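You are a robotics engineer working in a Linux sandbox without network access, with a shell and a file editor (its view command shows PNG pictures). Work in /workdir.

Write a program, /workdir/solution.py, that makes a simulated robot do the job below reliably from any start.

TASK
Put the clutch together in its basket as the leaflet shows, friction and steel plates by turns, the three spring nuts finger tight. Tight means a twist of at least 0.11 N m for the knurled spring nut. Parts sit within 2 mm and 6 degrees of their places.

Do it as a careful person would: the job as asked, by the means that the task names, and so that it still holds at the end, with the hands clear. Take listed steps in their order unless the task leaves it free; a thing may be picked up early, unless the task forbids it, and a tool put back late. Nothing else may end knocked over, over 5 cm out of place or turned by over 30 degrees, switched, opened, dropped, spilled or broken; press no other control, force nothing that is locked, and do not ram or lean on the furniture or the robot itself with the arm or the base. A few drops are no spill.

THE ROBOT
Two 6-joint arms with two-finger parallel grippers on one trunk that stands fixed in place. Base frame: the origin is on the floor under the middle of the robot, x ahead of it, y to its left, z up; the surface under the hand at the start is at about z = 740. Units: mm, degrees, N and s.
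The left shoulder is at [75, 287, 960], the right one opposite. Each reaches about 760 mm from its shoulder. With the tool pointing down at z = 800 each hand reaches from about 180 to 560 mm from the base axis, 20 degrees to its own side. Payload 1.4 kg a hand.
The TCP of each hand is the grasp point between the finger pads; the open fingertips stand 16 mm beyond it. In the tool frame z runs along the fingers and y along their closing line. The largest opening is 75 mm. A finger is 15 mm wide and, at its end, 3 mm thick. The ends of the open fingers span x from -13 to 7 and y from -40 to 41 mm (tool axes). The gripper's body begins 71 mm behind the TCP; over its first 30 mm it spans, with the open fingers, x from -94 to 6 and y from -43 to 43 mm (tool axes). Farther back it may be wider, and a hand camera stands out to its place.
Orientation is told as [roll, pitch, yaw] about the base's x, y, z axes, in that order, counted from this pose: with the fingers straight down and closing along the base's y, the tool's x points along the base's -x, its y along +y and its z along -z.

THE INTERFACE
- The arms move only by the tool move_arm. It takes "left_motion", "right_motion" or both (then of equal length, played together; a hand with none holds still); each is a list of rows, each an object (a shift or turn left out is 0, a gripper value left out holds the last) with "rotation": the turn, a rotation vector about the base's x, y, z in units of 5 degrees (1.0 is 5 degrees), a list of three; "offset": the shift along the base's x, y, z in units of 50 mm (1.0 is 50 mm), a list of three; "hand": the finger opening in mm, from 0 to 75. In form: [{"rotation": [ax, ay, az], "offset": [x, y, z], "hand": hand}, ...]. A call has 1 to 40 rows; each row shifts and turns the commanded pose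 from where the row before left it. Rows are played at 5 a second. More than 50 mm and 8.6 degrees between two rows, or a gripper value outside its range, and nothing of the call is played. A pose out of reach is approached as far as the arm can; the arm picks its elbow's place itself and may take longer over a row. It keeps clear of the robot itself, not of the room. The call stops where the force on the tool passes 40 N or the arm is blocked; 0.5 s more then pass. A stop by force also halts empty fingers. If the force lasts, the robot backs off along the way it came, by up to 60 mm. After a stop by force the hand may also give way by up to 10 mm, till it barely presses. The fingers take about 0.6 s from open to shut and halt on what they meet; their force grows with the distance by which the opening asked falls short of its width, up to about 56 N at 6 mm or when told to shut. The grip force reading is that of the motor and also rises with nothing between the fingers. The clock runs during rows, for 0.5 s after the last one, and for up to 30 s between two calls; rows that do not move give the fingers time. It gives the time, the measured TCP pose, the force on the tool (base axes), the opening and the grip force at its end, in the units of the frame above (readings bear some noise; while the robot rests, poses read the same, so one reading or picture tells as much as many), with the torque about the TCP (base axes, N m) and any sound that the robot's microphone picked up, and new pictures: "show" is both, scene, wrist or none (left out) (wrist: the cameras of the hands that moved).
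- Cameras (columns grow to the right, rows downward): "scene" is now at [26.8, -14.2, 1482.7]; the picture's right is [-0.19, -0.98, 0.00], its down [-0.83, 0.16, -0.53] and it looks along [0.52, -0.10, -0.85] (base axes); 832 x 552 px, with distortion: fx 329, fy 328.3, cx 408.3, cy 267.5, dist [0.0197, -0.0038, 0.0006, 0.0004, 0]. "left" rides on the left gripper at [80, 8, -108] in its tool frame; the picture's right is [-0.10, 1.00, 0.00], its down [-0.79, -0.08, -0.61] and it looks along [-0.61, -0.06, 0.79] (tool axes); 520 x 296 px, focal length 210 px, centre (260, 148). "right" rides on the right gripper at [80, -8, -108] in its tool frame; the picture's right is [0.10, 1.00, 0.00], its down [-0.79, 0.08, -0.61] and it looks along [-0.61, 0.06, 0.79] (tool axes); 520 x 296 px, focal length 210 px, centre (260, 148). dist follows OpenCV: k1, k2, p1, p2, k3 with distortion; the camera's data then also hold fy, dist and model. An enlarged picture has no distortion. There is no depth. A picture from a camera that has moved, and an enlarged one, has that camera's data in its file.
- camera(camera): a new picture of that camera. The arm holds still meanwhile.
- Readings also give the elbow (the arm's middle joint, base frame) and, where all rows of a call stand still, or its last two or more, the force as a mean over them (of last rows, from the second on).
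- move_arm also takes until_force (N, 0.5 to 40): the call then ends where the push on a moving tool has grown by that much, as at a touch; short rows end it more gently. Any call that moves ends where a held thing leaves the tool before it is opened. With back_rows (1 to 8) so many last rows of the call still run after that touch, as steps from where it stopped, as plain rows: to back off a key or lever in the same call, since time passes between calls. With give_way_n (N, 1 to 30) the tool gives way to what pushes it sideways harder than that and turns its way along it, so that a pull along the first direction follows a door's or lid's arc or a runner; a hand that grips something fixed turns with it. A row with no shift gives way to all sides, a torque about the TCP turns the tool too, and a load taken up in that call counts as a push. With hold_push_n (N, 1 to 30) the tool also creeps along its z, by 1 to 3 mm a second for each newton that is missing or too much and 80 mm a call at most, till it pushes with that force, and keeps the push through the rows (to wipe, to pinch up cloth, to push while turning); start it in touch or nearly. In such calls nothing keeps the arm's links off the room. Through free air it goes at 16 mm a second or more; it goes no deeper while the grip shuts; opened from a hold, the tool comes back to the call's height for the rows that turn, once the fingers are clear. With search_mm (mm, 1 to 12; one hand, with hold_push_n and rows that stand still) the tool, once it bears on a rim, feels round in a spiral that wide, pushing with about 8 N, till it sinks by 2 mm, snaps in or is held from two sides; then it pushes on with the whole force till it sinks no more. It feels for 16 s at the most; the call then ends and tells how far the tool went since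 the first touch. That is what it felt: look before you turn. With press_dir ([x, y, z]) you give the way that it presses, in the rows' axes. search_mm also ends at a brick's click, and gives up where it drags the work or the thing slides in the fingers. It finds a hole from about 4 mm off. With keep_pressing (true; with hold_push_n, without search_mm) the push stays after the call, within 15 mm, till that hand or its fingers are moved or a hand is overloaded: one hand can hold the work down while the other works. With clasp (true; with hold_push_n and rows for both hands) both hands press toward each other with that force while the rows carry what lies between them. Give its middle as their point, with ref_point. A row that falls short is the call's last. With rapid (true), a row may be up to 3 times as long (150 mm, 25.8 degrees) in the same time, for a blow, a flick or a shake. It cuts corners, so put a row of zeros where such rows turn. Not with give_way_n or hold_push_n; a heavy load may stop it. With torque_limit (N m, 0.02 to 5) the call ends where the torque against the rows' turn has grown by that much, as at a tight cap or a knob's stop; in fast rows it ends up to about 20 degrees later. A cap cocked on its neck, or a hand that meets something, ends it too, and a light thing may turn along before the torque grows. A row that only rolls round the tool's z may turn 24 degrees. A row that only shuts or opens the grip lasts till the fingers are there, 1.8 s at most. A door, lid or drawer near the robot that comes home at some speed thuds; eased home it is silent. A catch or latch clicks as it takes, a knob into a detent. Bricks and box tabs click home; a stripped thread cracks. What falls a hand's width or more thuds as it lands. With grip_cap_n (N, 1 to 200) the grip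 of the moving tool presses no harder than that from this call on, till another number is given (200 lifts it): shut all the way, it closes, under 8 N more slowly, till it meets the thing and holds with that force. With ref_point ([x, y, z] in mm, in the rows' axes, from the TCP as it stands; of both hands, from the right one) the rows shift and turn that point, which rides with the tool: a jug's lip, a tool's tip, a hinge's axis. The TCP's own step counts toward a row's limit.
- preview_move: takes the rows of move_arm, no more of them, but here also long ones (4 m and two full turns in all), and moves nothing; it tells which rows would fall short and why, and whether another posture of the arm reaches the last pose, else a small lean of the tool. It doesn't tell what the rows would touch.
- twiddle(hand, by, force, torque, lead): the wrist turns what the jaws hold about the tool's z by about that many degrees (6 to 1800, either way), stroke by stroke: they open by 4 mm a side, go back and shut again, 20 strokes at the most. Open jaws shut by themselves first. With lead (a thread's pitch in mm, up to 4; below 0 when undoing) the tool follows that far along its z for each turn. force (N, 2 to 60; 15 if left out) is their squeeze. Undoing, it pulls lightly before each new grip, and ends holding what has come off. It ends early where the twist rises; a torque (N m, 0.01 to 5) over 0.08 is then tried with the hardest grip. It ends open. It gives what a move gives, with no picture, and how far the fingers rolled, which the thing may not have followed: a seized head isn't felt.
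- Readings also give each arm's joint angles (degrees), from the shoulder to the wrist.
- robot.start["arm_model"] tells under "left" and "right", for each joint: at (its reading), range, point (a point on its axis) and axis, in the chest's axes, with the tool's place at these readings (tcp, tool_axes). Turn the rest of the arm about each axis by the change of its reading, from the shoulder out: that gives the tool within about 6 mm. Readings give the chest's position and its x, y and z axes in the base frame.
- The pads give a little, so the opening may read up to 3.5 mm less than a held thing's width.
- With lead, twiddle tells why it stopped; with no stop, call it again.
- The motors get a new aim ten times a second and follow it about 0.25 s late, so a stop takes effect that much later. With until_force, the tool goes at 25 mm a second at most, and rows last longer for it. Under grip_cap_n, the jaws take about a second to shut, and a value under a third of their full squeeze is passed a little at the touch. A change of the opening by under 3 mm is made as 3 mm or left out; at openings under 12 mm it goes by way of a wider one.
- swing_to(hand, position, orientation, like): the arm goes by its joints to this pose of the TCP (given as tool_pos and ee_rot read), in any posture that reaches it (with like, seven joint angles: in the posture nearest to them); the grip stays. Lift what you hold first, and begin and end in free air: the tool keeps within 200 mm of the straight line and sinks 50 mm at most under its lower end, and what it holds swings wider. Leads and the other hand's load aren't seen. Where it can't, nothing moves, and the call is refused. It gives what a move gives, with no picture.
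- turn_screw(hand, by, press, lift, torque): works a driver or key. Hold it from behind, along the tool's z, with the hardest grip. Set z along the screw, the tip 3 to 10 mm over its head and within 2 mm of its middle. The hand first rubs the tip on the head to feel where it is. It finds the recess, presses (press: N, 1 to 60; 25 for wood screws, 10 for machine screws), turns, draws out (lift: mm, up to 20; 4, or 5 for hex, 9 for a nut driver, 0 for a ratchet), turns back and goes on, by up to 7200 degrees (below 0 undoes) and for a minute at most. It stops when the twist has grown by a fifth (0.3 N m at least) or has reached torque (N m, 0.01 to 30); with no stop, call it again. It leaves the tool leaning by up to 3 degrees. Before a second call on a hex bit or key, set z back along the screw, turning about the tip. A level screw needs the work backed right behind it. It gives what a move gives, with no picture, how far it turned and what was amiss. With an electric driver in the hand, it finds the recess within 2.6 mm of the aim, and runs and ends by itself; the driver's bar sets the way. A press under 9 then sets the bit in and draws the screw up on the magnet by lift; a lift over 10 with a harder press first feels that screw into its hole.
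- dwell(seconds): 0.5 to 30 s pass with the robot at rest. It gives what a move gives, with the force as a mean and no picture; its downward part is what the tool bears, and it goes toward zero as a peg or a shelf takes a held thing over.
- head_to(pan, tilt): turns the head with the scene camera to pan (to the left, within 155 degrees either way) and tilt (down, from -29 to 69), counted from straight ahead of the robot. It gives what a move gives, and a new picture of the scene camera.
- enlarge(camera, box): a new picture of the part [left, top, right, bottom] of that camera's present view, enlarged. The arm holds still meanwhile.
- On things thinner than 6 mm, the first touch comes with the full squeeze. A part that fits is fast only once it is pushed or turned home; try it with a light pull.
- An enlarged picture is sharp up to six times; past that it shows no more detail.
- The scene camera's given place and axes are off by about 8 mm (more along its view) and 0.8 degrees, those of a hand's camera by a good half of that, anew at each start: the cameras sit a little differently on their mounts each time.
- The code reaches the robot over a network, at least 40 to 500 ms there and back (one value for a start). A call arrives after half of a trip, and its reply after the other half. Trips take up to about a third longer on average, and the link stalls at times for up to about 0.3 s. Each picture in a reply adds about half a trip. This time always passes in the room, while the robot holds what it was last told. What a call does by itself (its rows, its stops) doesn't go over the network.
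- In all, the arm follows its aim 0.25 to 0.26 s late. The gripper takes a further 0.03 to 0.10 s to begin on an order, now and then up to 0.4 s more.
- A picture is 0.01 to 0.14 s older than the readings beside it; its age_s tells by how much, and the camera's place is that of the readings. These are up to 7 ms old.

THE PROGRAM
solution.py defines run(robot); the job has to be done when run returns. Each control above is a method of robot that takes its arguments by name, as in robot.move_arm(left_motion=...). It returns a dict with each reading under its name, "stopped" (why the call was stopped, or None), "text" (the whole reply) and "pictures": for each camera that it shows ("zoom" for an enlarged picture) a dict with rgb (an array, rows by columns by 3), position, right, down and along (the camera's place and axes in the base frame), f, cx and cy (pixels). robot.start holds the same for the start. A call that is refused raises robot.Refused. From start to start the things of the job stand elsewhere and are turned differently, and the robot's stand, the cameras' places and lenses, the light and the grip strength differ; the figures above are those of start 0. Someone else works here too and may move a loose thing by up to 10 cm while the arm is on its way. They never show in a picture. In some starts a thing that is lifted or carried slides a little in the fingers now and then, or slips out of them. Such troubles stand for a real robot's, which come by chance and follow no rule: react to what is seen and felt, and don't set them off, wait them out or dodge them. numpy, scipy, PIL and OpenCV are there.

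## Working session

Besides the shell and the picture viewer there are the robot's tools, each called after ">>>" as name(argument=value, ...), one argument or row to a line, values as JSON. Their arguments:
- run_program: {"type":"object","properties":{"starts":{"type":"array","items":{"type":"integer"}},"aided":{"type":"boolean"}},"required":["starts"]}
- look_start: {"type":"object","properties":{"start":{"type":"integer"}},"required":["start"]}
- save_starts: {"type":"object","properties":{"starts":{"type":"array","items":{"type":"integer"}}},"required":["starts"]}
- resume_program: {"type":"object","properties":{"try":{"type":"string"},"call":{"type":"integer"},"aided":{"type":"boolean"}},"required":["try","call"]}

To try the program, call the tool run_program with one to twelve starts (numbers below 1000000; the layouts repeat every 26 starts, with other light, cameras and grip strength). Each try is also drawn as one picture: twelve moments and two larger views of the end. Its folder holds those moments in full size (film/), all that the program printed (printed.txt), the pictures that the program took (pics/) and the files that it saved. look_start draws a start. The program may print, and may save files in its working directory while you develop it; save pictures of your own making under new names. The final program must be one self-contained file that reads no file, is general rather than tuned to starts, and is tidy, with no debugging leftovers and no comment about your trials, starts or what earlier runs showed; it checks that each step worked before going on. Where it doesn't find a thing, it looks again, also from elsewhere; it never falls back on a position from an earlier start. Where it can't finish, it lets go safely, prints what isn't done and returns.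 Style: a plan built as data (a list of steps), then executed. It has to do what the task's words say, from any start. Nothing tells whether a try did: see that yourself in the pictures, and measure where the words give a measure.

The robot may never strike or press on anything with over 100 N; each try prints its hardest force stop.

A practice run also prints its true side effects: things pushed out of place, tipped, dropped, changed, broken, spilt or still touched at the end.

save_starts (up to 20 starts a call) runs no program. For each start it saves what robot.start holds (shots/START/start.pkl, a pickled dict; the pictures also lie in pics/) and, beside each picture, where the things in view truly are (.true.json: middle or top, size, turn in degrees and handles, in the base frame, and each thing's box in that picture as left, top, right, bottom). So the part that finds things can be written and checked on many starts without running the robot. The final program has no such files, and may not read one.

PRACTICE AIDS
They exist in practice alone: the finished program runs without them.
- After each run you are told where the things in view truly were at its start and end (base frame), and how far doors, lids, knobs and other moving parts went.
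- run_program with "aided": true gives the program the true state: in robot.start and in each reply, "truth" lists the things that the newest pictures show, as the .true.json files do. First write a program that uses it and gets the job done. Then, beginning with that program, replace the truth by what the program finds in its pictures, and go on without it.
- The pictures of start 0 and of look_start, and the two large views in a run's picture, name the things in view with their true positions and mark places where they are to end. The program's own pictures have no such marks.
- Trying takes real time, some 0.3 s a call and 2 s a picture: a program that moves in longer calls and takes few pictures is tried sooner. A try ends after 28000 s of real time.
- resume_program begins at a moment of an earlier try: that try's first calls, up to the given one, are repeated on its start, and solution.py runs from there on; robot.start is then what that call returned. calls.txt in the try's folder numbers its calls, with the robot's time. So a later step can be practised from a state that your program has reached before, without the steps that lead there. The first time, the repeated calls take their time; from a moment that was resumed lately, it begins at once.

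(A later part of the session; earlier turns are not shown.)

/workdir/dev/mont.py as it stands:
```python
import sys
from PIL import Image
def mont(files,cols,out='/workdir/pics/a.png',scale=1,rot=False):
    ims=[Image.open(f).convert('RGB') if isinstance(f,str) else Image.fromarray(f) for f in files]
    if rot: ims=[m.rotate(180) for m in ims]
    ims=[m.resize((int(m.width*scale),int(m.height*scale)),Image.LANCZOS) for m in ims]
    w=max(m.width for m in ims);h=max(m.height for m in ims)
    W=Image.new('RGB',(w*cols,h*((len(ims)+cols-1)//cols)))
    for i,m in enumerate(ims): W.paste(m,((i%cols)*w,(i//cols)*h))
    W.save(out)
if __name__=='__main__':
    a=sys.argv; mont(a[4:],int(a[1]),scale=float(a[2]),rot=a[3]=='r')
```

```bash
cd /workdir && cat dev/pic.py; for s in 272 278; do echo == $s; sed -n 48,95p runs/049_start$s/calls.txt | awk '{printf "%s:%s:%s  ",$1,$2,$4}'; echo; ls runs/049_start$s/pics/*.png | head -70 | xargs -n1 basename | cut -c1-3 | tr '\n' ' '; done
```

```text
"""pic.py run cols scale call... : montage of the raw pictures that were taken at these calls (rotated unless from the scene camera)"""
import sys,glob,json
sys.path.insert(0,'/workdir/dev')
from mont import mont
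from PIL import Image
import numpy as np
run,cols,scale=sys.argv[1],int(sys.argv[2]),float(sys.argv[3])
calls=[l.split() for l in open(f'/workdir/runs/{run}/calls.txt')]
files=sorted(glob.glob(f'/workdir/runs/{run}/pics/*_zoom.png'),key=lambda f:int(f.split('/')[-1].split('_')[0]))
enl=[int(c[0]) for c in calls if c[3]=='enlarge']
ims=[]
for c in sys.argv[4:]:
    k=max(i for i,e in enumerate(enl) if e<=int(c))
    im=np.array(Image.open(files[k]).convert('RGB')); im=(255*(im/255.)**.7).astype('u1')
    j=json.load(open(files[k][:-3]+'json'))
    ims.append(im if im.shape[0]/im.shape[1]>.62 else im[::-1,::-1])
mont(ims,cols,scale=scale)
== 272
48:87.2:swing_to  49:87.4:enlarge  50:89.2:move_arm  51:89.3:enlarge  52:90.5:move_arm  53:91.4:move_arm  54:92.3:move_arm  55:92.5:enlarge  56:94.7:move_arm  57:94.9:enlarge  58:95.9:move_arm  59:96.8:move_arm  60:97.7:move_arm  61:98.8:move_arm  62:99.0:enlarge  63:99.9:move_arm  64:100.8:move_arm  65:101.0:enlarge  66:102.4:move_arm  67:104.9:move_arm  68:106.2:move_arm  69:108.1:move_arm  70:112.7:move_arm  71:113.5:swing_to  72:113.8:enlarge  73:115.6:enlarge  74:121.5:enlarge  75:124.1:enlarge  76:126.5:enlarge  77:128.9:enlarge  78:131.3:enlarge  79:133.3:enlarge  80:135.7:enlarge  81:136.7:enlarge  82:137.6:enlarge  83:138.5:enlarge  84:140.2:enlarge  85:141.6:enlarge  86:147.3:move_arm  87:148.1:swing_to  88:148.3:enlarge  89:150.1:move_arm  90:150.3:enlarge  91:151.3:move_arm  92:152.2:move_arm  93:152.4:enlarge  94:154.6:move_arm  95:154.7:enlarge  
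000 000 000 006 007 009 013 016 020 022 029 032 036 040 041 042 044 046 047 049 050 052 053 054 055 057 058 062 064 069 071 077 080 089 090 092 093 095 096 097 099 100 100 101 101 102 102 103 103 104 104 105 105 106 110 112 115 117 121 124 125 128 129 131 132 135 136 138 139 145 == 278
48:78.9:enlarge  49:85.3:move_arm  50:86.2:swing_to  51:86.3:enlarge  52:88.0:move_arm  53:88.2:enlarge  54:89.2:move_arm  55:89.4:enlarge  56:91.4:move_arm  57:91.5:enlarge  58:92.7:move_arm  59:93.5:move_arm  60:94.5:move_arm  61:95.4:move_arm  62:95.6:enlarge  63:97.0:move_arm  64:99.4:move_arm  65:100.7:move_arm  66:102.6:move_arm  67:107.1:move_arm  68:108.0:swing_to  69:108.1:enlarge  70:110.3:enlarge  71:113.2:enlarge  72:115.5:enlarge  73:117.8:enlarge  74:122.3:enlarge  75:124.4:enlarge  76:126.4:enlarge  77:128.6:enlarge  78:129.4:enlarge  79:130.4:enlarge  80:131.4:enlarge  81:132.7:enlarge  82:134.1:enlarge  83:140.3:move_arm  84:141.2:swing_to  85:141.4:enlarge  86:143.0:move_arm  87:143.2:enlarge  88:144.2:move_arm  89:144.3:enlarge  90:146.5:move_arm  91:146.7:enlarge  92:147.7:move_arm  93:148.6:move_arm  94:149.5:move_arm  95:150.5:move_arm  
000 000 000 006 007 009 016 019 023 025 032 035 039 043 044 045 047 048 049 051 052 053 055 056 057 058 059 064 066 068 071 076 085 087 088 089 091 092 094 095 096 097 099 100 100 100 100 100 101 101 101 101 101 102 102 102 102 103 104 105 106 106 107 107 108 108 110 110 110 111 
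```

```bash
cd /workdir && python dev/pic.py 049_start272 3 0.8 65 72 88 && cp pics/a.png pics/slip272.png && python dev/pic.py 049_start278 3 0.8 62 69 85 && python - <<'E'
from PIL import Image
a,b=Image.open('/workdir/pics/slip272.png'),Image.open('/workdir/pics/a.png')
c=Image.new('RGB',(max(a.width,b.width),a.height+b.height)); c.paste(a,(0,0)); c.paste(b,(0,a.height)); c.thumbnail((1600,1600)); c.save('/workdir/pics/slips.png')
E
grep -H "left the tool" runs/0{34,40,41,44,45,46}_start*/printed.txt | cut -c1-130
```

```text
runs/034_start52/printed.txt:put in friction plate 2: stopped in row 5 (left hand): the held thing left the tool; the commanded po
runs/034_start53/printed.txt:put in friction plate 1: stopped in row 5 (left hand): the held thing left the tool; the commanded po
runs/041_start15/printed.txt:put in steel plate 1: stopped in row 5 (right hand): the held thing left the tool; the commanded pose
runs/046_start18/printed.txt:put in friction plate 2: stopped in row 11 (left hand): the held thing left the tool; the commanded p
runs/046_start227/printed.txt:put in friction plate 1: stopped in row 5 (left hand): the held thing left the tool; the commanded p
```

View /workdir/pics/slips.png

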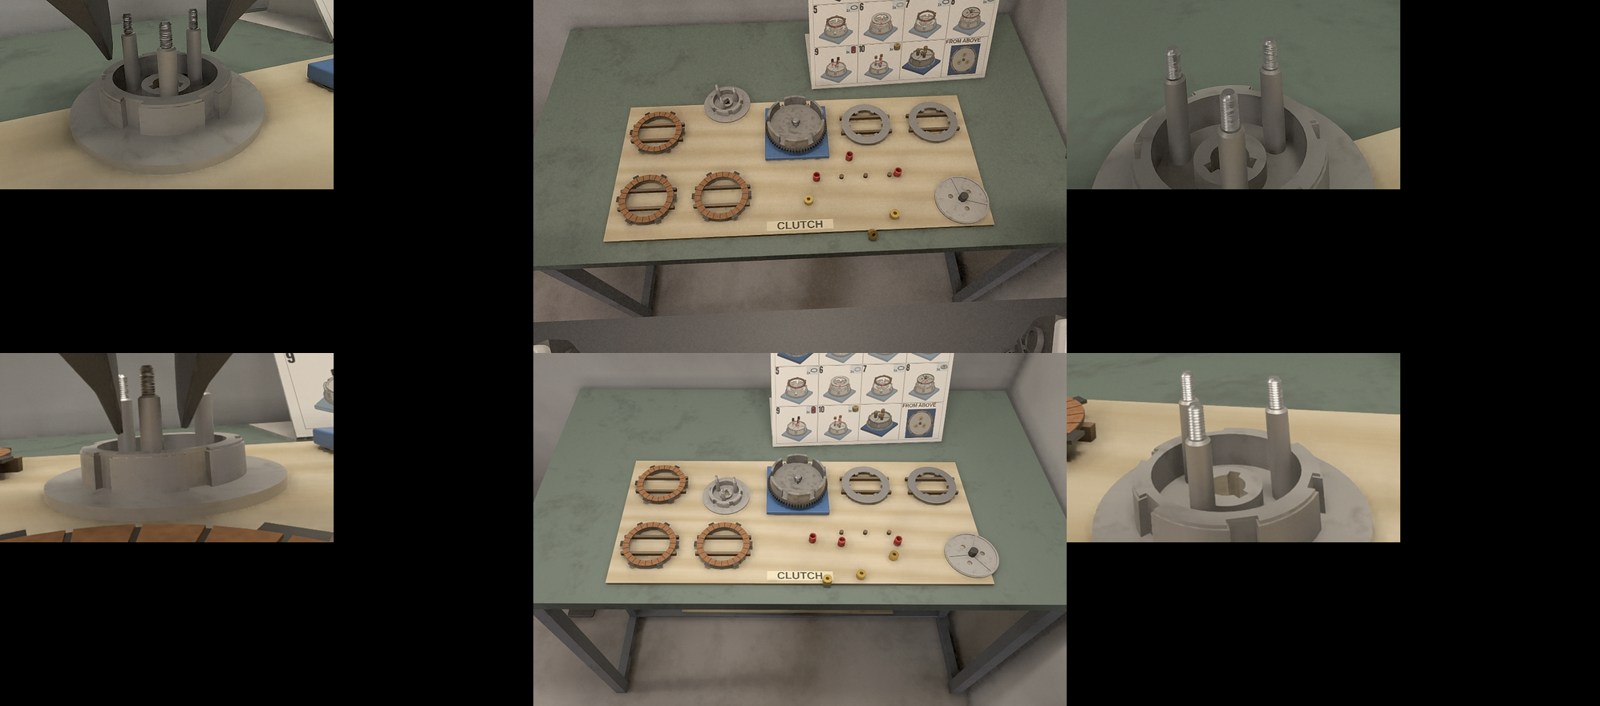

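```bash
cd /workdir && cat > dev/ends.py <<'E'
import sys,glob
from PIL import Image,ImageDraw
runs=sorted(glob.glob(f'/workdir/runs/{sys.argv[1]}_start*'))
W,H=400,266
c=Image.new('RGB',(4*W,3*H))
for i,r in enumerate(runs):
    f=max(glob.glob(r+'/pics/*_zoom.png'),key=lambda f:int(f.split('/')[-1].split('_')[0]))
    im=Image.open(f).convert('RGB'); w,h=im.size; im=im.crop((w*.12,h*.05,w*.88,h*.81)).resize((W,H)); ImageDraw.Draw(im).text((4,4),r.split('_')[-1],fill='yellow'); c.paste(im,(i%4*W,i//4*H))
c.save(f'/workdir/pics/ends{sys.argv[1]}.png')
E
python dev/ends.py 049; cmp solution.py dev/solution_049.py && echo same
```

```text
same
```

View /workdir/pics/ends049.png

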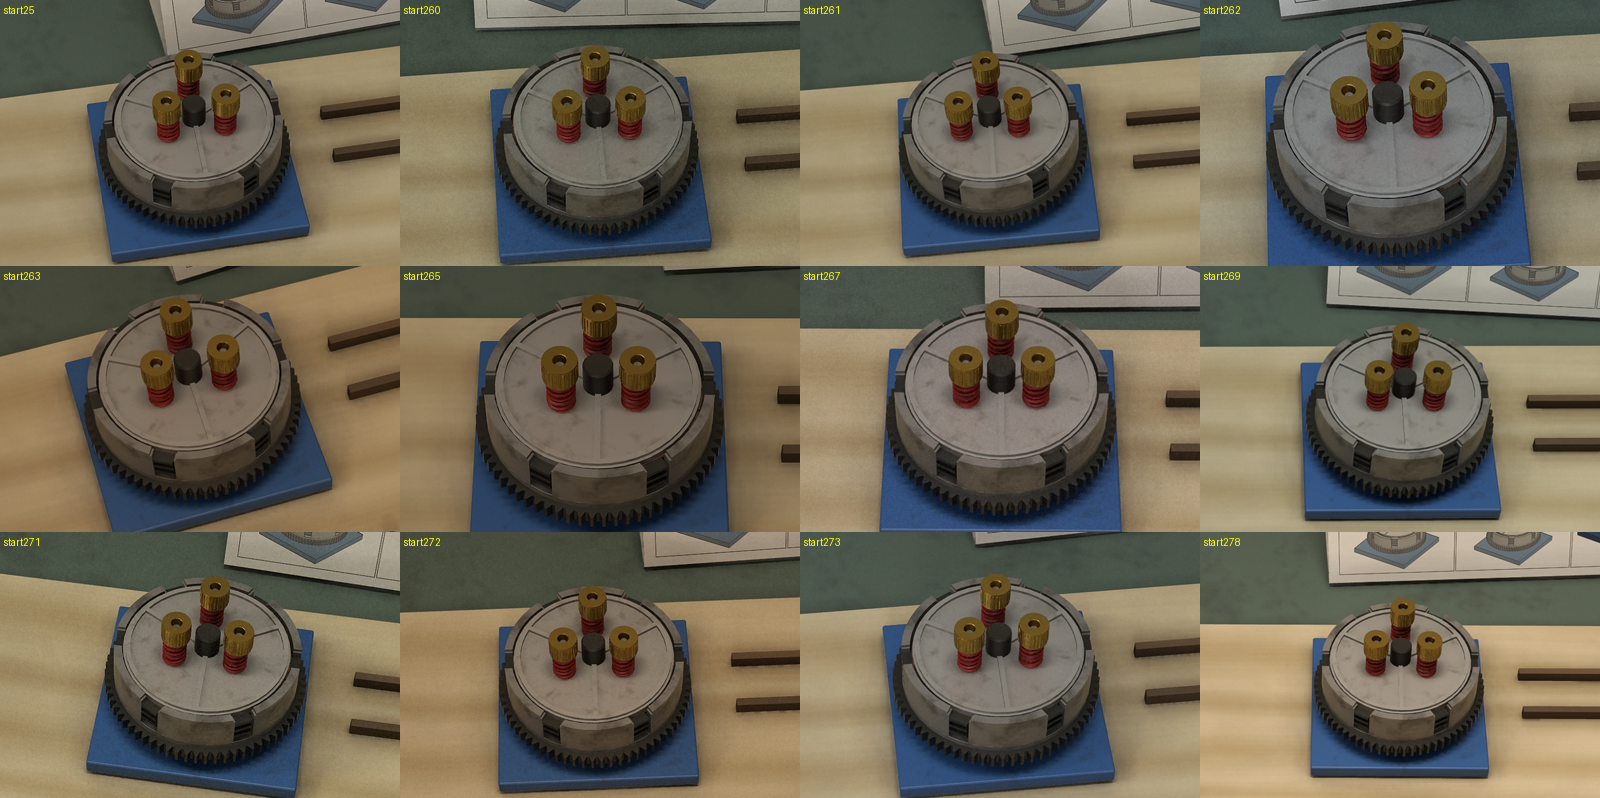

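>>> run_program(
  starts=[264,266,268,270,274,275,276,277,279,280,281,284],
)

```text
start 264: the program ran to its end; ended at 1561 s after 903 calls; force stops 0; side effects: none; picture: runs/050_start264/film.png
truly, at the start (base frame, mm): clutch hub middle [580.0, 55.0, 775.0], turned -90.0 degrees; friction plate middle [580.0, 205.0, 760.0], turned -90.0 degrees; steel clutch plate middle [580.0, -255.0, 759.0], turned -90.0 degrees; friction plate middle [415.0, 205.0, 760.0], turned -90.0 degrees; steel clutch plate middle [580.0, -405.0, 759.0], turned -90.0 degrees; friction plate middle [415.0, 55.0, 760.0], turned -90.0 degrees; pressure plate middle [382.0, -440.0, 759.0], turned -172.0 degrees; clutch spring middle [450.0, -190.0, 759.0], turned -90.0 degrees; clutch spring middle [488.0, -225.0, 759.0], turned -79.0 degrees; clutch spring middle [453.0, -277.0, 759.0], turned 37.0 degrees; knurled spring nut middle [428.0, -152.0, 755.0], turned -176.0 degrees; knurled spring nut middle [411.0, -255.0, 755.0], turned 87.0 degrees; knurled spring nut middle [343.0, -313.0, 755.0], turned 14.0 degrees; clutch parts board middle [495.0, -100.0, 749.0], turned -90.0 degrees; clutch basket middle [565.0, -100.0, 778.0], turned -90.0 degrees
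truly, at the end (base frame, mm): clutch hub middle [565.0, -100.0, 811.0], turned -90.0 degrees; friction plate middle [565.0, -100.0, 791.0], turned -151.0 degrees; steel clutch plate middle [565.0, -101.0, 799.0], turned -30.0 degrees; friction plate middle [565.0, -100.0, 796.0], turned -151.0 degrees; steel clutch plate middle [565.0, -100.0, 793.0], turned -30.0 degrees; friction plate middle [565.0, -100.0, 801.0], turned -91.0 degrees; pressure plate middle [565.0, -100.0, 813.0], turned -89.0 degrees; clutch spring middle [587.0, -101.0, 817.0], turned -62.0 degrees; clutch spring middle [554.0, -82.0, 817.0], turned -50.0 degrees; clutch spring middle [554.0, -121.0, 817.0], turned 31.0 degrees; knurled spring nut middle [554.0, -120.0, 834.0], turned 119.0 degrees; knurled spring nut middle [554.0, -81.0, 834.0], turned 68.0 degrees; knurled spring nut middle [588.0, -101.0, 834.0], turned 22.0 degrees
Done: find the basket
Done: calibrate the hands
Done: put in the hub
Done: put in friction plate 1
Done: put in steel plate 1
Done: put in friction plate 2
Done: put in steel plate 2
Done: put in friction plate 3
put on the pressure plate: stopped in row 6 (right hand): the held thing left the tool; the commanded pose is now the measured one
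Done: put on the pressure plate
Done: put on spring 1
Done: put on spring 2
Done: put on spring 3
screw on nut 1: the nut is not seen where it was
Done: screw on nut 1
Done: screw on nut 2
Done: screw on nut 3
Done: withdraw and check

start 266: the program ran to its end; ended at 1620 s after 861 calls; force stops 0; side effects: none; picture: runs/050_start266/film.png
truly, at the start (base frame, mm): clutch hub middle [676.0, 88.0, 775.0], turned 93.0 degrees; friction plate middle [630.0, 255.0, 760.0], turned -90.0 degrees; steel clutch plate middle [630.0, -205.0, 759.0], turned -90.0 degrees; friction plate middle [465.0, 255.0, 760.0], turned -90.0 degrees; steel clutch plate middle [630.0, -355.0, 759.0], turned -90.0 degrees; friction plate middle [465.0, 105.0, 760.0], turned -90.0 degrees; pressure plate middle [476.0, -384.0, 759.0], turned 154.0 degrees; clutch spring middle [497.0, -102.0, 759.0], turned -19.0 degrees; clutch spring middle [522.0, -184.0, 759.0], turned -109.0 degrees; clutch spring middle [527.0, -235.0, 759.0], turned -102.0 degrees; knurled spring nut middle [450.0, -116.0, 755.0], turned 28.0 degrees; knurled spring nut middle [407.0, -159.0, 755.0], turned -19.0 degrees; knurled spring nut middle [435.0, -269.0, 755.0], turned 110.0 degrees; clutch parts board middle [545.0, -50.0, 749.0], turned -90.0 degrees; clutch basket middle [615.0, -50.0, 778.0], turned -90.0 degrees
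truly, at the end (base frame, mm): clutch hub middle [615.0, -51.0, 811.0], turned 29.0 degrees; friction plate middle [615.0, -50.0, 791.0], turned -151.0 degrees; steel clutch plate middle [615.0, -51.0, 799.0], turned -30.0 degrees; friction plate middle [615.0, -50.0, 796.0], turned -151.0 degrees; steel clutch plate middle [615.0, -51.0, 793.0], turned -30.0 degrees; friction plate middle [615.0, -50.0, 801.0], turned -90.0 degrees; pressure plate middle [615.0, -50.0, 813.0], turned 150.0 degrees; clutch spring middle [603.0, -31.0, 817.0], turned -19.0 degrees; clutch spring middle [638.0, -50.0, 817.0], turned -91.0 degrees; clutch spring middle [603.0, -70.0, 817.0], turned -87.0 degrees; knurled spring nut middle [638.0, -51.0, 834.0], turned -20.0 degrees; knurled spring nut middle [604.0, -70.0, 834.0], turned -66.0 degrees; knurled spring nut middle [604.0, -31.0, 834.0], turned 87.0 degrees
Done: find the basket
Done: calibrate the hands
Done: put in the hub
Done: put in friction plate 1
Done: put in steel plate 1
Done: put in friction plate 2
Done: put in steel plate 2
Done: put in friction plate 3
Done: put on the pressure plate
Done: put on spring 1
Done: put on spring 2
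Done: put on spring 3
Done: screw on nut 1
Done: screw on nut 2
Done: screw on nut 3
Done: withdraw and check

start 268: the program ran to its end; ended at 2063 s after 1094 calls; force stops 0; side effects: none; picture: runs/050_start268/film.png
truly, at the start (base frame, mm): clutch hub middle [630.0, 155.0, 775.0], turned -90.0 degrees; friction plate middle [630.0, 305.0, 760.0], turned -90.0 degrees; steel clutch plate middle [630.0, -155.0, 759.0], turned -90.0 degrees; friction plate middle [465.0, 305.0, 760.0], turned -90.0 degrees; steel clutch plate middle [630.0, -305.0, 759.0], turned -90.0 degrees; friction plate middle [465.0, 155.0, 760.0], turned -90.0 degrees; pressure plate middle [464.0, -376.0, 759.0], turned 39.0 degrees; clutch spring middle [479.0, -46.0, 759.0], turned -90.0 degrees; clutch spring middle [492.0, -100.0, 759.0], turned 151.0 degrees; clutch spring middle [500.0, -190.0, 759.0], turned -90.0 degrees; knurled spring nut middle [435.0, -47.0, 755.0], turned -98.0 degrees; knurled spring nut middle [424.0, -139.0, 755.0], turned -93.0 degrees; knurled spring nut middle [400.0, -191.0, 755.0], turned 105.0 degrees; clutch parts board middle [545.0, 0.0, 749.0], turned -90.0 degrees; clutch basket middle [615.0, 0.0, 778.0], turned -90.0 degrees
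truly, at the end (base frame, mm): clutch hub middle [615.0, -1.0, 811.0], turned -90.0 degrees; friction plate middle [615.0, 0.0, 791.0], turned -151.0 degrees; friction plate middle [615.0, 0.0, 796.0], turned -151.0 degrees; steel clutch plate middle [615.0, -1.0, 793.0], turned -30.0 degrees; friction plate middle [615.0, 0.0, 801.0], turned -91.0 degrees; pressure plate middle [615.0, 0.0, 813.0], turned 31.0 degrees; clutch spring middle [604.0, 19.0, 817.0], turned -77.0 degrees; clutch spring middle [603.0, -19.0, 817.0], turned 138.0 degrees; clutch spring middle [637.0, 0.0, 817.0], turned -95.0 degrees; knurled spring nut middle [638.0, -1.0, 834.0], turned -127.0 degrees; knurled spring nut middle [604.0, 19.0, 834.0], turned -145.0 degrees; knurled spring nut middle [604.0, -20.0, 834.0], turned 55.0 degrees
Done: find the basket
Done: calibrate the hands
Done: put in the hub
Done: put in friction plate 1
Done: put in steel plate 1
Done: put in friction plate 2
Done: put in steel plate 2
Done: put in friction plate 3
Done: put on the pressure plate
Done: put on spring 1
Done: put on spring 2
Done: put on spring 3
Done: screw on nut 1
screw on nut 2: the left hand does not get to where it should
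Done: screw on nut 2
Done: screw on nut 3
Done: withdraw and check

start 270: the program ran to its end; ended at 1721 s after 970 calls; force stops 0; side effects: none; picture: runs/050_start270/film.png
truly, at the start (base frame, mm): clutch hub middle [630.0, 55.0, 775.0], turned -90.0 degrees; friction plate middle [630.0, 205.0, 760.0], turned -90.0 degrees; steel clutch plate middle [630.0, -255.0, 759.0], turned -90.0 degrees; friction plate middle [465.0, 205.0, 760.0], turned -90.0 degrees; steel clutch plate middle [630.0, -405.0, 759.0], turned -90.0 degrees; friction plate middle [465.0, 55.0, 760.0], turned -90.0 degrees; pressure plate middle [462.0, -450.0, 759.0], turned -172.0 degrees; clutch spring middle [534.0, -198.0, 759.0], turned 14.0 degrees; clutch spring middle [527.0, -273.0, 759.0], turned 148.0 degrees; clutch spring middle [539.0, -323.0, 759.0], turned -90.0 degrees; knurled spring nut middle [493.0, -141.0, 755.0], turned 76.0 degrees; knurled spring nut middle [410.0, -222.0, 755.0], turned 100.0 degrees; knurled spring nut middle [382.0, -301.0, 755.0], turned -62.0 degrees; clutch parts board middle [545.0, -100.0, 749.0], turned -90.0 degrees; clutch basket middle [615.0, -100.0, 778.0], turned -90.0 degrees
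truly, at the end (base frame, mm): clutch hub middle [615.0, -100.0, 811.0], turned -91.0 degrees; friction plate middle [615.0, -100.0, 801.0], turned -151.0 degrees; steel clutch plate middle [615.0, -100.0, 799.0], turned -30.0 degrees; friction plate middle [615.0, -100.0, 791.0], turned -151.0 degrees; friction plate middle [615.0, -100.0, 796.0], turned -91.0 degrees; pressure plate middle [615.0, -100.0, 813.0], turned -90.0 degrees; clutch spring middle [604.0, -81.0, 817.0], turned 11.0 degrees; clutch spring middle [637.0, -100.0, 817.0], turned 174.0 degrees; clutch spring middle [603.0, -119.0, 817.0], turned -62.0 degrees; knurled spring nut middle [604.0, -81.0, 834.0], turned 24.0 degrees; knurled spring nut middle [638.0, -101.0, 834.0], turned 38.0 degrees; knurled spring nut middle [603.0, -120.0, 834.0], turned -126.0 degrees
Done: find the basket
Done: calibrate the hands
Done: put in the hub
Done: put in friction plate 1
Done: put in steel plate 1
Done: put in friction plate 2
Done: put in steel plate 2
Done: put in friction plate 3
Done: put on the pressure plate
Done: put on spring 1
Done: put on spring 2
Done: put on spring 3
Done: screw on nut 1
Done: screw on nut 2
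Done: screw on nut 3
Done: withdraw and check

start 274: the program ran to its end; ended at 1472 s after 904 calls; force stops 0; side effects: none; picture: runs/050_start274/film.png
truly, at the start (base frame, mm): clutch hub middle [645.0, 255.0, 775.0], turned 166.0 degrees; friction plate middle [580.0, 405.0, 760.0], turned -90.0 degrees; steel clutch plate middle [580.0, -55.0, 759.0], turned -90.0 degrees; friction plate middle [415.0, 405.0, 760.0], turned -90.0 degrees; steel clutch plate middle [580.0, -205.0, 759.0], turned -90.0 degrees; friction plate middle [415.0, 255.0, 760.0], turned -90.0 degrees; pressure plate middle [425.0, -234.0, 759.0], turned -31.0 degrees; clutch spring middle [413.0, 49.0, 759.0], turned -64.0 degrees; clutch spring middle [476.0, -37.0, 759.0], turned 67.0 degrees; clutch spring middle [487.0, -91.0, 759.0], turned -179.0 degrees; knurled spring nut middle [331.0, 30.0, 755.0], turned -15.0 degrees; knurled spring nut middle [315.0, -31.0, 749.0], turned -87.0 degrees; knurled spring nut middle [360.0, -114.0, 755.0], turned -179.0 degrees; clutch parts board middle [495.0, 100.0, 749.0], turned -90.0 degrees; clutch basket middle [565.0, 100.0, 778.0], turned -90.0 degrees
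truly, at the end (base frame, mm): clutch hub middle [565.0, 100.0, 811.0], turned 151.0 degrees; friction plate middle [565.0, 100.0, 796.0], turned -150.0 degrees; steel clutch plate middle [565.0, 100.0, 799.0], turned -29.0 degrees; friction plate middle [565.0, 100.0, 801.0], turned -90.0 degrees; steel clutch plate middle [565.0, 100.0, 793.0], turned -30.0 degrees; friction plate middle [565.0, 100.0, 791.0], turned -91.0 degrees; pressure plate middle [564.0, 100.0, 813.0], turned 30.0 degrees; clutch spring middle [553.0, 119.0, 817.0], turned -47.0 degrees; clutch spring middle [553.0, 80.0, 817.0], turned 71.0 degrees; clutch spring middle [586.0, 100.0, 817.0], turned 179.0 degrees; knurled spring nut middle [553.0, 119.0, 834.0], turned -47.0 degrees; knurled spring nut middle [554.0, 80.0, 834.0], turned 130.0 degrees; knurled spring nut middle [587.0, 100.0, 834.0], turned -169.0 degrees
Done: find the basket
Done: calibrate the hands
Done: put in the hub
Done: put in friction plate 1
Done: put in steel plate 1
Done: put in friction plate 2
Done: put in steel plate 2
Done: put in friction plate 3
Done: put on the pressure plate
Done: put on spring 1
Done: put on spring 2
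Done: put on spring 3
Done: screw on nut 1
Done: screw on nut 2
Done: screw on nut 3
Done: withdraw and check

start 275: the program ran to its end; ended at 1684 s after 870 calls; force stops 0; side effects: none; picture: runs/050_start275/film.png
truly, at the start (base frame, mm): clutch hub middle [530.0, 105.0, 775.0], turned -90.0 degrees; friction plate middle [530.0, 255.0, 760.0], turned -90.0 degrees; steel clutch plate middle [530.0, -205.0, 759.0], turned -90.0 degrees; friction plate middle [365.0, 255.0, 760.0], turned -90.0 degrees; steel clutch plate middle [530.0, -355.0, 759.0], turned -90.0 degrees; friction plate middle [365.0, 105.0, 760.0], turned -90.0 degrees; pressure plate middle [305.0, -395.0, 759.0], turned -143.0 degrees; clutch spring middle [452.0, -175.0, 759.0], turned -64.0 degrees; clutch spring middle [444.0, -222.0, 759.0], turned -24.0 degrees; clutch spring middle [418.0, -271.0, 759.0], turned -14.0 degrees; knurled spring nut middle [376.0, -98.0, 755.0], turned -154.0 degrees; knurled spring nut middle [302.0, -219.0, 755.0], turned 53.0 degrees; knurled spring nut middle [325.0, -283.0, 755.0], turned -44.0 degrees; clutch parts board middle [445.0, -50.0, 749.0], turned -90.0 degrees; clutch basket middle [515.0, -50.0, 778.0], turned -90.0 degrees; leaflet middle [752.0, -224.0, 873.0], turned -92.0 degrees
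truly, at the end (base frame, mm): clutch hub middle [515.0, -51.0, 811.0], turned -91.0 degrees; friction plate middle [515.0, -51.0, 791.0], turned -151.0 degrees; steel clutch plate middle [515.0, -50.0, 799.0], turned -31.0 degrees; friction plate middle [515.0, -51.0, 796.0], turned -151.0 degrees; steel clutch plate middle [515.0, -51.0, 793.0], turned -30.0 degrees; friction plate middle [515.0, -50.0, 801.0], turned -150.0 degrees; pressure plate middle [515.0, -50.0, 813.0], turned -92.0 degrees; clutch spring middle [536.0, -51.0, 817.0], turned -33.0 degrees; clutch spring middle [503.0, -31.0, 817.0], turned 4.0 degrees; clutch spring middle [502.0, -70.0, 817.0], turned 5.0 degrees; knurled spring nut middle [537.0, -51.0, 834.0], turned 179.0 degrees; knurled spring nut middle [504.0, -31.0, 834.0], turned 32.0 degrees; knurled spring nut middle [503.0, -70.0, 834.0], turned -84.0 degrees
Done: find the basket
Done: calibrate the hands
Done: put in the hub
Done: put in friction plate 1
Done: put in steel plate 1
Done: put in friction plate 2
Done: put in steel plate 2
Done: put in friction plate 3
Done: put on the pressure plate
Done: put on spring 1
put on spring 2: the spring is not seen where it was
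Done: put on spring 2
Done: put on spring 3
Done: screw on nut 1
Done: screw on nut 2
Done: screw on nut 3
Done: withdraw and check

start 276: the program ran to its end; ended at 1674 s after 852 calls; force stops 0; side effects: none; picture: runs/050_start276/film.png
truly, at the start (base frame, mm): clutch hub middle [580.0, 55.0, 775.0], turned -90.0 degrees; friction plate middle [580.0, 205.0, 760.0], turned -90.0 degrees; steel clutch plate middle [580.0, -255.0, 759.0], turned -90.0 degrees; friction plate middle [415.0, 205.0, 760.0], turned -90.0 degrees; steel clutch plate middle [580.0, -405.0, 759.0], turned -90.0 degrees; friction plate middle [415.0, 55.0, 760.0], turned -90.0 degrees; pressure plate middle [429.0, -437.0, 759.0], turned 20.0 degrees; clutch spring middle [450.0, -190.0, 759.0], turned -90.0 degrees; clutch spring middle [425.0, -269.0, 759.0], turned 89.0 degrees; clutch spring middle [438.0, -328.0, 759.0], turned 41.0 degrees; knurled spring nut middle [396.0, -122.0, 755.0], turned 111.0 degrees; knurled spring nut middle [365.0, -208.0, 755.0], turned 67.0 degrees; knurled spring nut middle [360.0, -293.0, 755.0], turned 132.0 degrees; clutch parts board middle [495.0, -100.0, 749.0], turned -90.0 degrees; clutch basket middle [565.0, -100.0, 778.0], turned -90.0 degrees
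truly, at the end (base frame, mm): clutch hub middle [565.0, -100.0, 811.0], turned -91.0 degrees; friction plate middle [565.0, -100.0, 791.0], turned -151.0 degrees; steel clutch plate middle [565.0, -100.0, 799.0], turned -31.0 degrees; friction plate middle [565.0, -100.0, 796.0], turned -151.0 degrees; steel clutch plate middle [565.0, -100.0, 793.0], turned -31.0 degrees; friction plate middle [565.0, -100.0, 801.0], turned -151.0 degrees; pressure plate middle [565.0, -100.0, 813.0], turned 29.0 degrees; clutch spring middle [587.0, -101.0, 817.0], turned -59.0 degrees; clutch spring middle [555.0, -81.0, 817.0], turned 129.0 degrees; clutch spring middle [554.0, -120.0, 817.0], turned 56.0 degrees; knurled spring nut middle [554.0, -120.0, 834.0], turned 28.0 degrees; knurled spring nut middle [555.0, -81.0, 834.0], turned 29.0 degrees; knurled spring nut middle [588.0, -101.0, 834.0], turned 121.0 degrees
Done: find the basket
Done: calibrate the hands
Done: put in the hub
Done: put in friction plate 1
Done: put in steel plate 1
Done: put in friction plate 2
Done: put in steel plate 2
Done: put in friction plate 3
Done: put on the pressure plate
Done: put on spring 1
put on spring 2: the spring is not seen where it was
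Done: put on spring 2
Done: put on spring 3
Done: screw on nut 1
Done: screw on nut 2
Done: screw on nut 3
Done: withdraw and check

start 277: the program ran to its end; ended at 1754 s after 870 calls; force stops 0; side effects: none; picture: runs/050_start277/film.png
truly, at the start (base frame, mm): clutch hub middle [694.0, 272.0, 775.0], turned 170.0 degrees; friction plate middle [630.0, 405.0, 760.0], turned -90.0 degrees; steel clutch plate middle [630.0, -55.0, 759.0], turned -90.0 degrees; friction plate middle [465.0, 405.0, 760.0], turned -90.0 degrees; steel clutch plate middle [630.0, -205.0, 759.0], turned -90.0 degrees; friction plate middle [465.0, 255.0, 760.0], turned -90.0 degrees; pressure plate middle [460.0, -175.0, 759.0], turned 83.0 degrees; clutch spring middle [499.0, 64.0, 759.0], turned 38.0 degrees; clutch spring middle [500.0, -40.0, 759.0], turned -90.0 degrees; clutch spring middle [436.0, -66.0, 759.0], turned -72.0 degrees; knurled spring nut middle [368.0, 73.0, 746.0], turned 155.0 degrees; knurled spring nut middle [395.0, -19.0, 755.0], turned 178.0 degrees; knurled spring nut middle [381.0, -79.0, 755.0], turned -119.0 degrees; clutch parts board middle [545.0, 100.0, 749.0], turned -90.0 degrees; clutch basket middle [615.0, 100.0, 778.0], turned -90.0 degrees
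truly, at the end (base frame, mm): clutch hub middle [615.0, 99.0, 811.0], turned 149.0 degrees; friction plate middle [615.0, 99.0, 796.0], turned -91.0 degrees; friction plate middle [615.0, 100.0, 801.0], turned -91.0 degrees; steel clutch plate middle [615.0, 100.0, 793.0], turned -31.0 degrees; friction plate middle [615.0, 100.0, 791.0], turned -91.0 degrees; pressure plate middle [615.0, 100.0, 813.0], turned 149.0 degrees; clutch spring middle [604.0, 119.0, 817.0], turned 25.0 degrees; clutch spring middle [603.0, 80.0, 817.0], turned -90.0 degrees; clutch spring middle [637.0, 100.0, 817.0], turned -65.0 degrees; knurled spring nut middle [604.0, 119.0, 834.0], turned 90.0 degrees; knurled spring nut middle [637.0, 99.0, 834.0], turned 177.0 degrees; knurled spring nut middle [603.0, 80.0, 834.0], turned 159.0 degrees
Done: find the basket
Done: calibrate the hands
Done: put in the hub
Done: put in friction plate 1
Done: put in steel plate 1
Done: put in friction plate 2
Done: put in steel plate 2
Done: put in friction plate 3
put on the pressure plate: the pressure plate is not seen where it was
Done: put on the pressure plate
Done: put on spring 1
Done: put on spring 2
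Done: put on spring 3
Done: screw on nut 1
Done: screw on nut 2
Done: screw on nut 3
Done: withdraw and check

start 279: the program ran to its end; ended at 1469 s after 876 calls; force stops 0; side effects: none; picture: runs/050_start279/film.png
truly, at the start (base frame, mm): clutch hub middle [675.0, 107.0, 773.0], turned 31.0 degrees; friction plate middle [580.0, 255.0, 760.0], turned -90.0 degrees; steel clutch plate middle [580.0, -205.0, 759.0], turned -90.0 degrees; friction plate middle [415.0, 255.0, 760.0], turned -90.0 degrees; steel clutch plate middle [580.0, -355.0, 759.0], turned -90.0 degrees; friction plate middle [415.0, 105.0, 760.0], turned -90.0 degrees; pressure plate middle [436.0, -401.0, 759.0], turned -64.0 degrees; clutch spring middle [461.0, -117.0, 759.0], turned 171.0 degrees; clutch spring middle [469.0, -163.0, 759.0], turned -179.0 degrees; clutch spring middle [408.0, -271.0, 759.0], turned 25.0 degrees; knurled spring nut middle [354.0, -116.0, 755.0], turned 103.0 degrees; knurled spring nut middle [356.0, -192.0, 755.0], turned 157.0 degrees; knurled spring nut middle [317.0, -279.0, 746.0], turned -104.0 degrees; clutch parts board middle [495.0, -50.0, 749.0], turned -90.0 degrees; clutch basket middle [565.0, -50.0, 778.0], turned -90.0 degrees
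truly, at the end (base frame, mm): clutch hub middle [565.0, -51.0, 811.0], turned 29.0 degrees; friction plate middle [565.0, -50.0, 791.0], turned -151.0 degrees; friction plate middle [565.0, -50.0, 796.0], turned -151.0 degrees; steel clutch plate middle [565.0, -51.0, 793.0], turned -30.0 degrees; friction plate middle [565.0, -50.0, 801.0], turned -151.0 degrees; pressure plate middle [565.0, -51.0, 813.0], turned 30.0 degrees; clutch spring middle [554.0, -70.0, 817.0], turned -179.0 degrees; clutch spring middle [588.0, -50.0, 817.0], turned -166.0 degrees; clutch spring middle [554.0, -31.0, 817.0], turned 56.0 degrees; knurled spring nut middle [588.0, -51.0, 834.0], turned 53.0 degrees; knurled spring nut middle [554.0, -31.0, 834.0], turned 108.0 degrees; knurled spring nut middle [554.0, -70.0, 834.0], turned -120.0 degrees
Done: find the basket
Done: calibrate the hands
Done: put in the hub
Done: put in friction plate 1
Done: put in steel plate 1
Done: put in friction plate 2
Done: put in steel plate 2
Done: put in friction plate 3
Done: put on the pressure plate
Done: put on spring 1
Done: put on spring 2
Done: put on spring 3
Done: screw on nut 1
Done: screw on nut 2
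Done: screw on nut 3
Done: withdraw and check

start 280: the program ran to its end; ended at 1820 s after 994 calls; force stops 0; side effects: none; picture: runs/050_start280/film.png
truly, at the start (base frame, mm): clutch hub middle [580.0, 155.0, 775.0], turned -90.0 degrees; friction plate middle [580.0, 305.0, 760.0], turned -90.0 degrees; steel clutch plate middle [580.0, -155.0, 759.0], turned -90.0 degrees; friction plate middle [415.0, 305.0, 760.0], turned -90.0 degrees; steel clutch plate middle [580.0, -305.0, 759.0], turned -90.0 degrees; friction plate middle [415.0, 155.0, 760.0], turned -90.0 degrees; pressure plate middle [353.0, -371.0, 759.0], turned -133.0 degrees; clutch spring middle [451.0, -63.0, 759.0], turned 94.0 degrees; clutch spring middle [450.0, -140.0, 759.0], turned -90.0 degrees; clutch spring middle [468.0, -273.0, 759.0], turned -29.0 degrees; knurled spring nut middle [352.0, -95.0, 755.0], turned 52.0 degrees; knurled spring nut middle [368.0, -144.0, 755.0], turned -91.0 degrees; knurled spring nut middle [433.0, -243.0, 755.0], turned -65.0 degrees; clutch parts board middle [495.0, 0.0, 749.0], turned -90.0 degrees; clutch basket middle [565.0, 0.0, 778.0], turned -90.0 degrees
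truly, at the end (base frame, mm): clutch hub middle [565.0, -1.0, 811.0], turned -91.0 degrees; friction plate middle [565.0, 0.0, 791.0], turned -151.0 degrees; steel clutch plate middle [565.0, -1.0, 799.0], turned -30.0 degrees; friction plate middle [565.0, -1.0, 796.0], turned -150.0 degrees; steel clutch plate middle [565.0, -1.0, 793.0], turned -30.0 degrees; friction plate middle [565.0, 0.0, 801.0], turned -151.0 degrees; pressure plate middle [565.0, -1.0, 813.0], turned -90.0 degrees; clutch spring middle [587.0, -1.0, 817.0], turned 92.0 degrees; clutch spring middle [555.0, 19.0, 817.0], turned -91.0 degrees; clutch spring middle [553.0, -20.0, 817.0], turned 37.0 degrees; knurled spring nut middle [554.0, 19.0, 834.0], turned 31.0 degrees; knurled spring nut middle [588.0, -1.0, 834.0], turned -120.0 degrees; knurled spring nut middle [554.0, -20.0, 834.0], turned -114.0 degrees
Done: find the basket
Done: calibrate the hands
Done: put in the hub
Done: put in friction plate 1
Done: put in steel plate 1
Done: put in friction plate 2
Done: put in steel plate 2
Done: put in friction plate 3
Done: put on the pressure plate
Done: put on spring 1
Done: put on spring 2
Done: put on spring 3
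Done: screw on nut 1
Done: screw on nut 2
Done: screw on nut 3
Done: withdraw and check

start 281: the program ran to its end; ended at 1604 s after 862 calls; force stops 0; side effects: none; picture: runs/050_start281/film.png
truly, at the start (base frame, mm): clutch hub middle [530.0, 155.0, 775.0], turned -90.0 degrees; friction plate middle [530.0, 305.0, 760.0], turned -90.0 degrees; steel clutch plate middle [530.0, -155.0, 759.0], turned -90.0 degrees; friction plate middle [365.0, 305.0, 760.0], turned -90.0 degrees; steel clutch plate middle [530.0, -305.0, 759.0], turned -90.0 degrees; friction plate middle [365.0, 155.0, 760.0], turned -90.0 degrees; pressure plate middle [331.0, -310.0, 759.0], turned -120.0 degrees; clutch spring middle [402.0, -110.0, 759.0], turned -99.0 degrees; clutch spring middle [400.0, -140.0, 759.0], turned -90.0 degrees; clutch spring middle [439.0, -247.0, 759.0], turned -164.0 degrees; knurled spring nut middle [304.0, -123.0, 755.0], turned -108.0 degrees; knurled spring nut middle [282.0, -170.0, 755.0], turned -72.0 degrees; knurled spring nut middle [299.0, -213.0, 755.0], turned -11.0 degrees; clutch parts board middle [445.0, 0.0, 749.0], turned -90.0 degrees; clutch basket middle [515.0, 0.0, 778.0], turned -90.0 degrees; leaflet middle [757.0, -231.0, 873.0], turned -86.0 degrees
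truly, at the end (base frame, mm): clutch hub middle [515.0, 0.0, 811.0], turned -90.0 degrees; friction plate middle [515.0, 0.0, 791.0], turned -151.0 degrees; steel clutch plate middle [515.0, 0.0, 799.0], turned -30.0 degrees; friction plate middle [515.0, 0.0, 796.0], turned -151.0 degrees; steel clutch plate middle [515.0, 0.0, 793.0], turned -30.0 degrees; friction plate middle [515.0, 0.0, 801.0], turned -151.0 degrees; pressure plate middle [514.0, 0.0, 813.0], turned -90.0 degrees; clutch spring middle [503.0, 20.0, 817.0], turned -93.0 degrees; clutch spring middle [503.0, -19.0, 817.0], turned -34.0 degrees; clutch spring middle [537.0, 1.0, 817.0], turned -135.0 degrees; knurled spring nut middle [537.0, 0.0, 834.0], turned -121.0 degrees; knurled spring nut middle [504.0, -20.0, 834.0], turned -123.0 degrees; knurled spring nut middle [504.0, 19.0, 834.0], turned -44.0 degrees
Done: find the basket
Done: calibrate the hands
Done: put in the hub
Done: put in friction plate 1
Done: put in steel plate 1
Done: put in friction plate 2
Done: put in steel plate 2
Done: put in friction plate 3
Done: put on the pressure plate
Done: put on spring 1
Done: put on spring 2
Done: put on spring 3
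Done: screw on nut 1
Done: screw on nut 2
Done: screw on nut 3
Done: withdraw and check

start 284: the program ran to its end; ended at 1525 s after 904 calls; force stops 0; side effects: none; picture: runs/050_start284/film.png
truly, at the start (base frame, mm): clutch hub middle [660.0, 163.0, 775.0], turned 87.0 degrees; friction plate middle [630.0, 305.0, 760.0], turned -90.0 degrees; steel clutch plate middle [630.0, -155.0, 759.0], turned -90.0 degrees; friction plate middle [465.0, 305.0, 760.0], turned -90.0 degrees; steel clutch plate middle [630.0, -305.0, 759.0], turned -90.0 degrees; friction plate middle [465.0, 155.0, 760.0], turned -90.0 degrees; pressure plate middle [465.0, -360.0, 759.0], turned -61.0 degrees; clutch spring middle [473.0, -86.0, 759.0], turned 22.0 degrees; clutch spring middle [500.0, -140.0, 759.0], turned -90.0 degrees; clutch spring middle [485.0, -213.0, 759.0], turned 1.0 degrees; knurled spring nut middle [368.0, -117.0, 746.0], turned 160.0 degrees; knurled spring nut middle [412.0, -135.0, 755.0], turned 142.0 degrees; knurled spring nut middle [452.0, -160.0, 755.0], turned 102.0 degrees; clutch parts board middle [545.0, 0.0, 749.0], turned -90.0 degrees; clutch basket middle [615.0, 0.0, 778.0], turned -90.0 degrees
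truly, at the end (base frame, mm): clutch hub middle [615.0, 0.0, 811.0], turned 30.0 degrees; friction plate middle [615.0, 0.0, 791.0], turned -151.0 degrees; friction plate middle [615.0, 0.0, 796.0], turned -151.0 degrees; steel clutch plate middle [615.0, 0.0, 793.0], turned -30.0 degrees; friction plate middle [615.0, 0.0, 801.0], turned -151.0 degrees; pressure plate middle [615.0, 0.0, 813.0], turned 30.0 degrees; clutch spring middle [604.0, 20.0, 817.0], turned 31.0 degrees; clutch spring middle [637.0, 1.0, 817.0], turned -89.0 degrees; clutch spring middle [603.0, -19.0, 817.0], turned 15.0 degrees; knurled spring nut middle [604.0, -20.0, 834.0], turned 107.0 degrees; knurled spring nut middle [604.0, 19.0, 834.0], turned 98.0 degrees; knurled spring nut middle [638.0, 0.0, 834.0], turned 64.0 degrees
Done: find the basket
Done: calibrate the hands
Done: put in the hub
Done: put in friction plate 1
Done: put in steel plate 1
Done: put in friction plate 2
Done: put in steel plate 2
Done: put in friction plate 3
Done: put on the pressure plate
Done: put on spring 1
Done: put on spring 2
Done: put on spring 3
Done: screw on nut 1
Done: screw on nut 2
Done: screw on nut 3
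Done: withdraw and check
```

```bash
cd /workdir && python dev/ends.py 050; cmp solution.py dev/solution_049.py && cmp solution.py runs/050_start264/solution.py && echo same; grep -H -v "^Done" runs/049_start*/printed.txt runs/050_start*/printed.txt | cut -c1-150; grep -c "^Done" runs/049_start*/printed.txt runs/050_start*/printed.txt | cut -d: -f2 | sort | uniq -c
```

```text
same
runs/049_start263/printed.txt:put on spring 1: the spring is not seen where it was
runs/049_start263/printed.txt:put on spring 2: the spring is not seen where it was
runs/049_start269/printed.txt:put in friction plate 3: the friction plate has slid in the fingers
runs/049_start269/printed.txt:screw on nut 2: the nut is not seen where it was
runs/049_start269/printed.txt:screw on nut 3: the nut is not seen where it was
runs/049_start272/printed.txt:put in the hub: stopped in row 5 (left hand): the held thing left the tool; the commanded pose is now the measured one
runs/049_start272/printed.txt:screw on nut 3: the nut is not seen where it was
runs/049_start273/printed.txt:put on spring 1: the spring is not seen where it was
runs/049_start278/printed.txt:put in the hub: stopped in row 5 (left hand): the held thing left the tool; the commanded pose is now the measured one
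runs/050_start264/printed.txt:put on the pressure plate: stopped in row 6 (right hand): the held thing left the tool; the commanded pose is now the me
runs/050_start264/printed.txt:screw on nut 1: the nut is not seen where it was
runs/050_start268/printed.txt:screw on nut 2: the left hand does not get to where it should
runs/050_start275/printed.txt:put on spring 2: the spring is not seen where it was
runs/050_start276/printed.txt:put on spring 2: the spring is not seen where it was
runs/050_start277/printed.txt:put on the pressure plate: the pressure plate is not seen where it was
     24 16
```

View /workdir/pics/ends050.png

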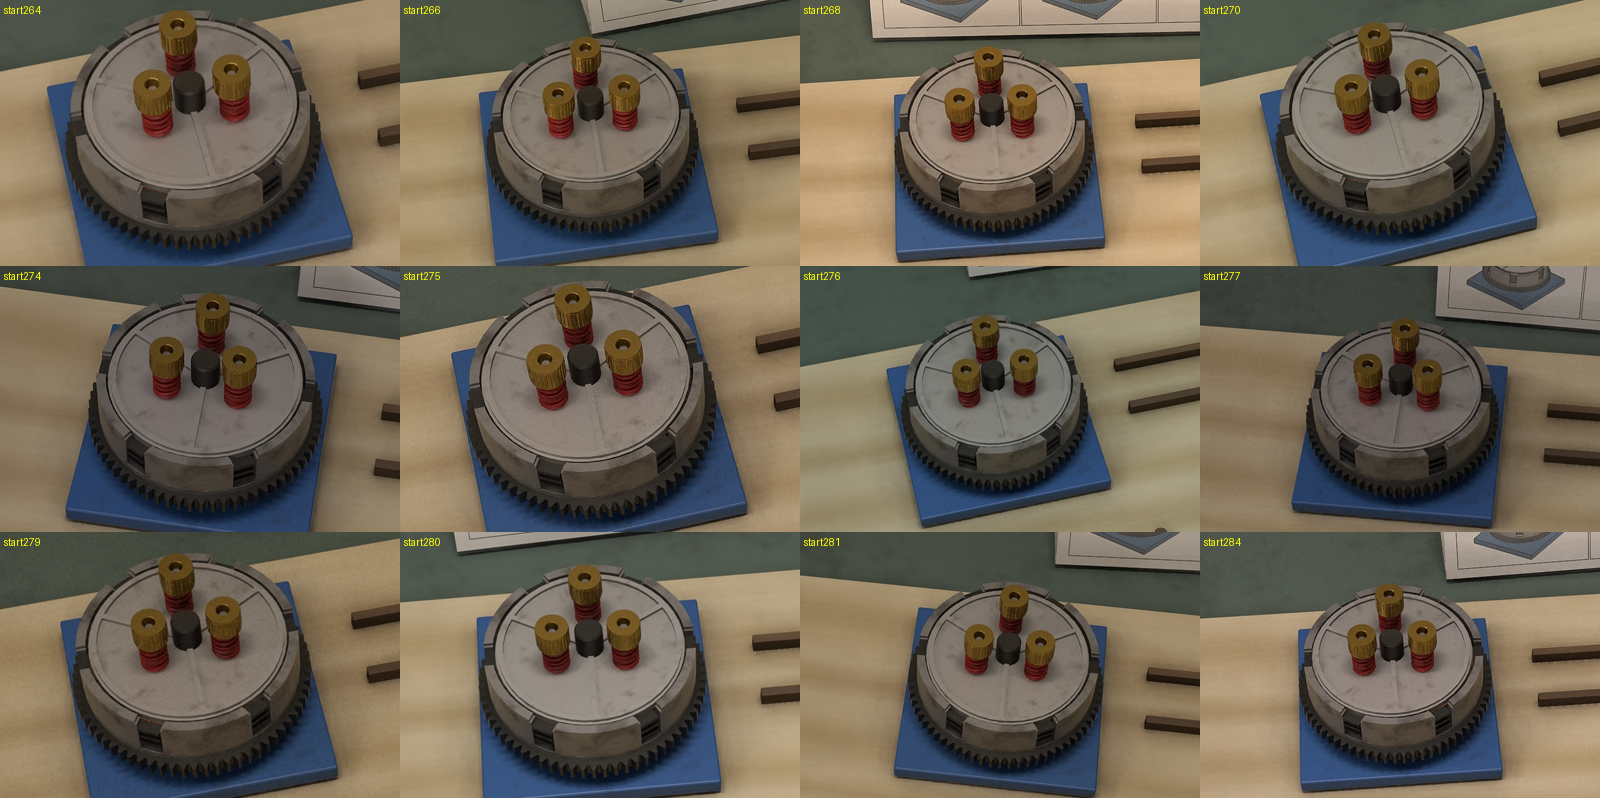

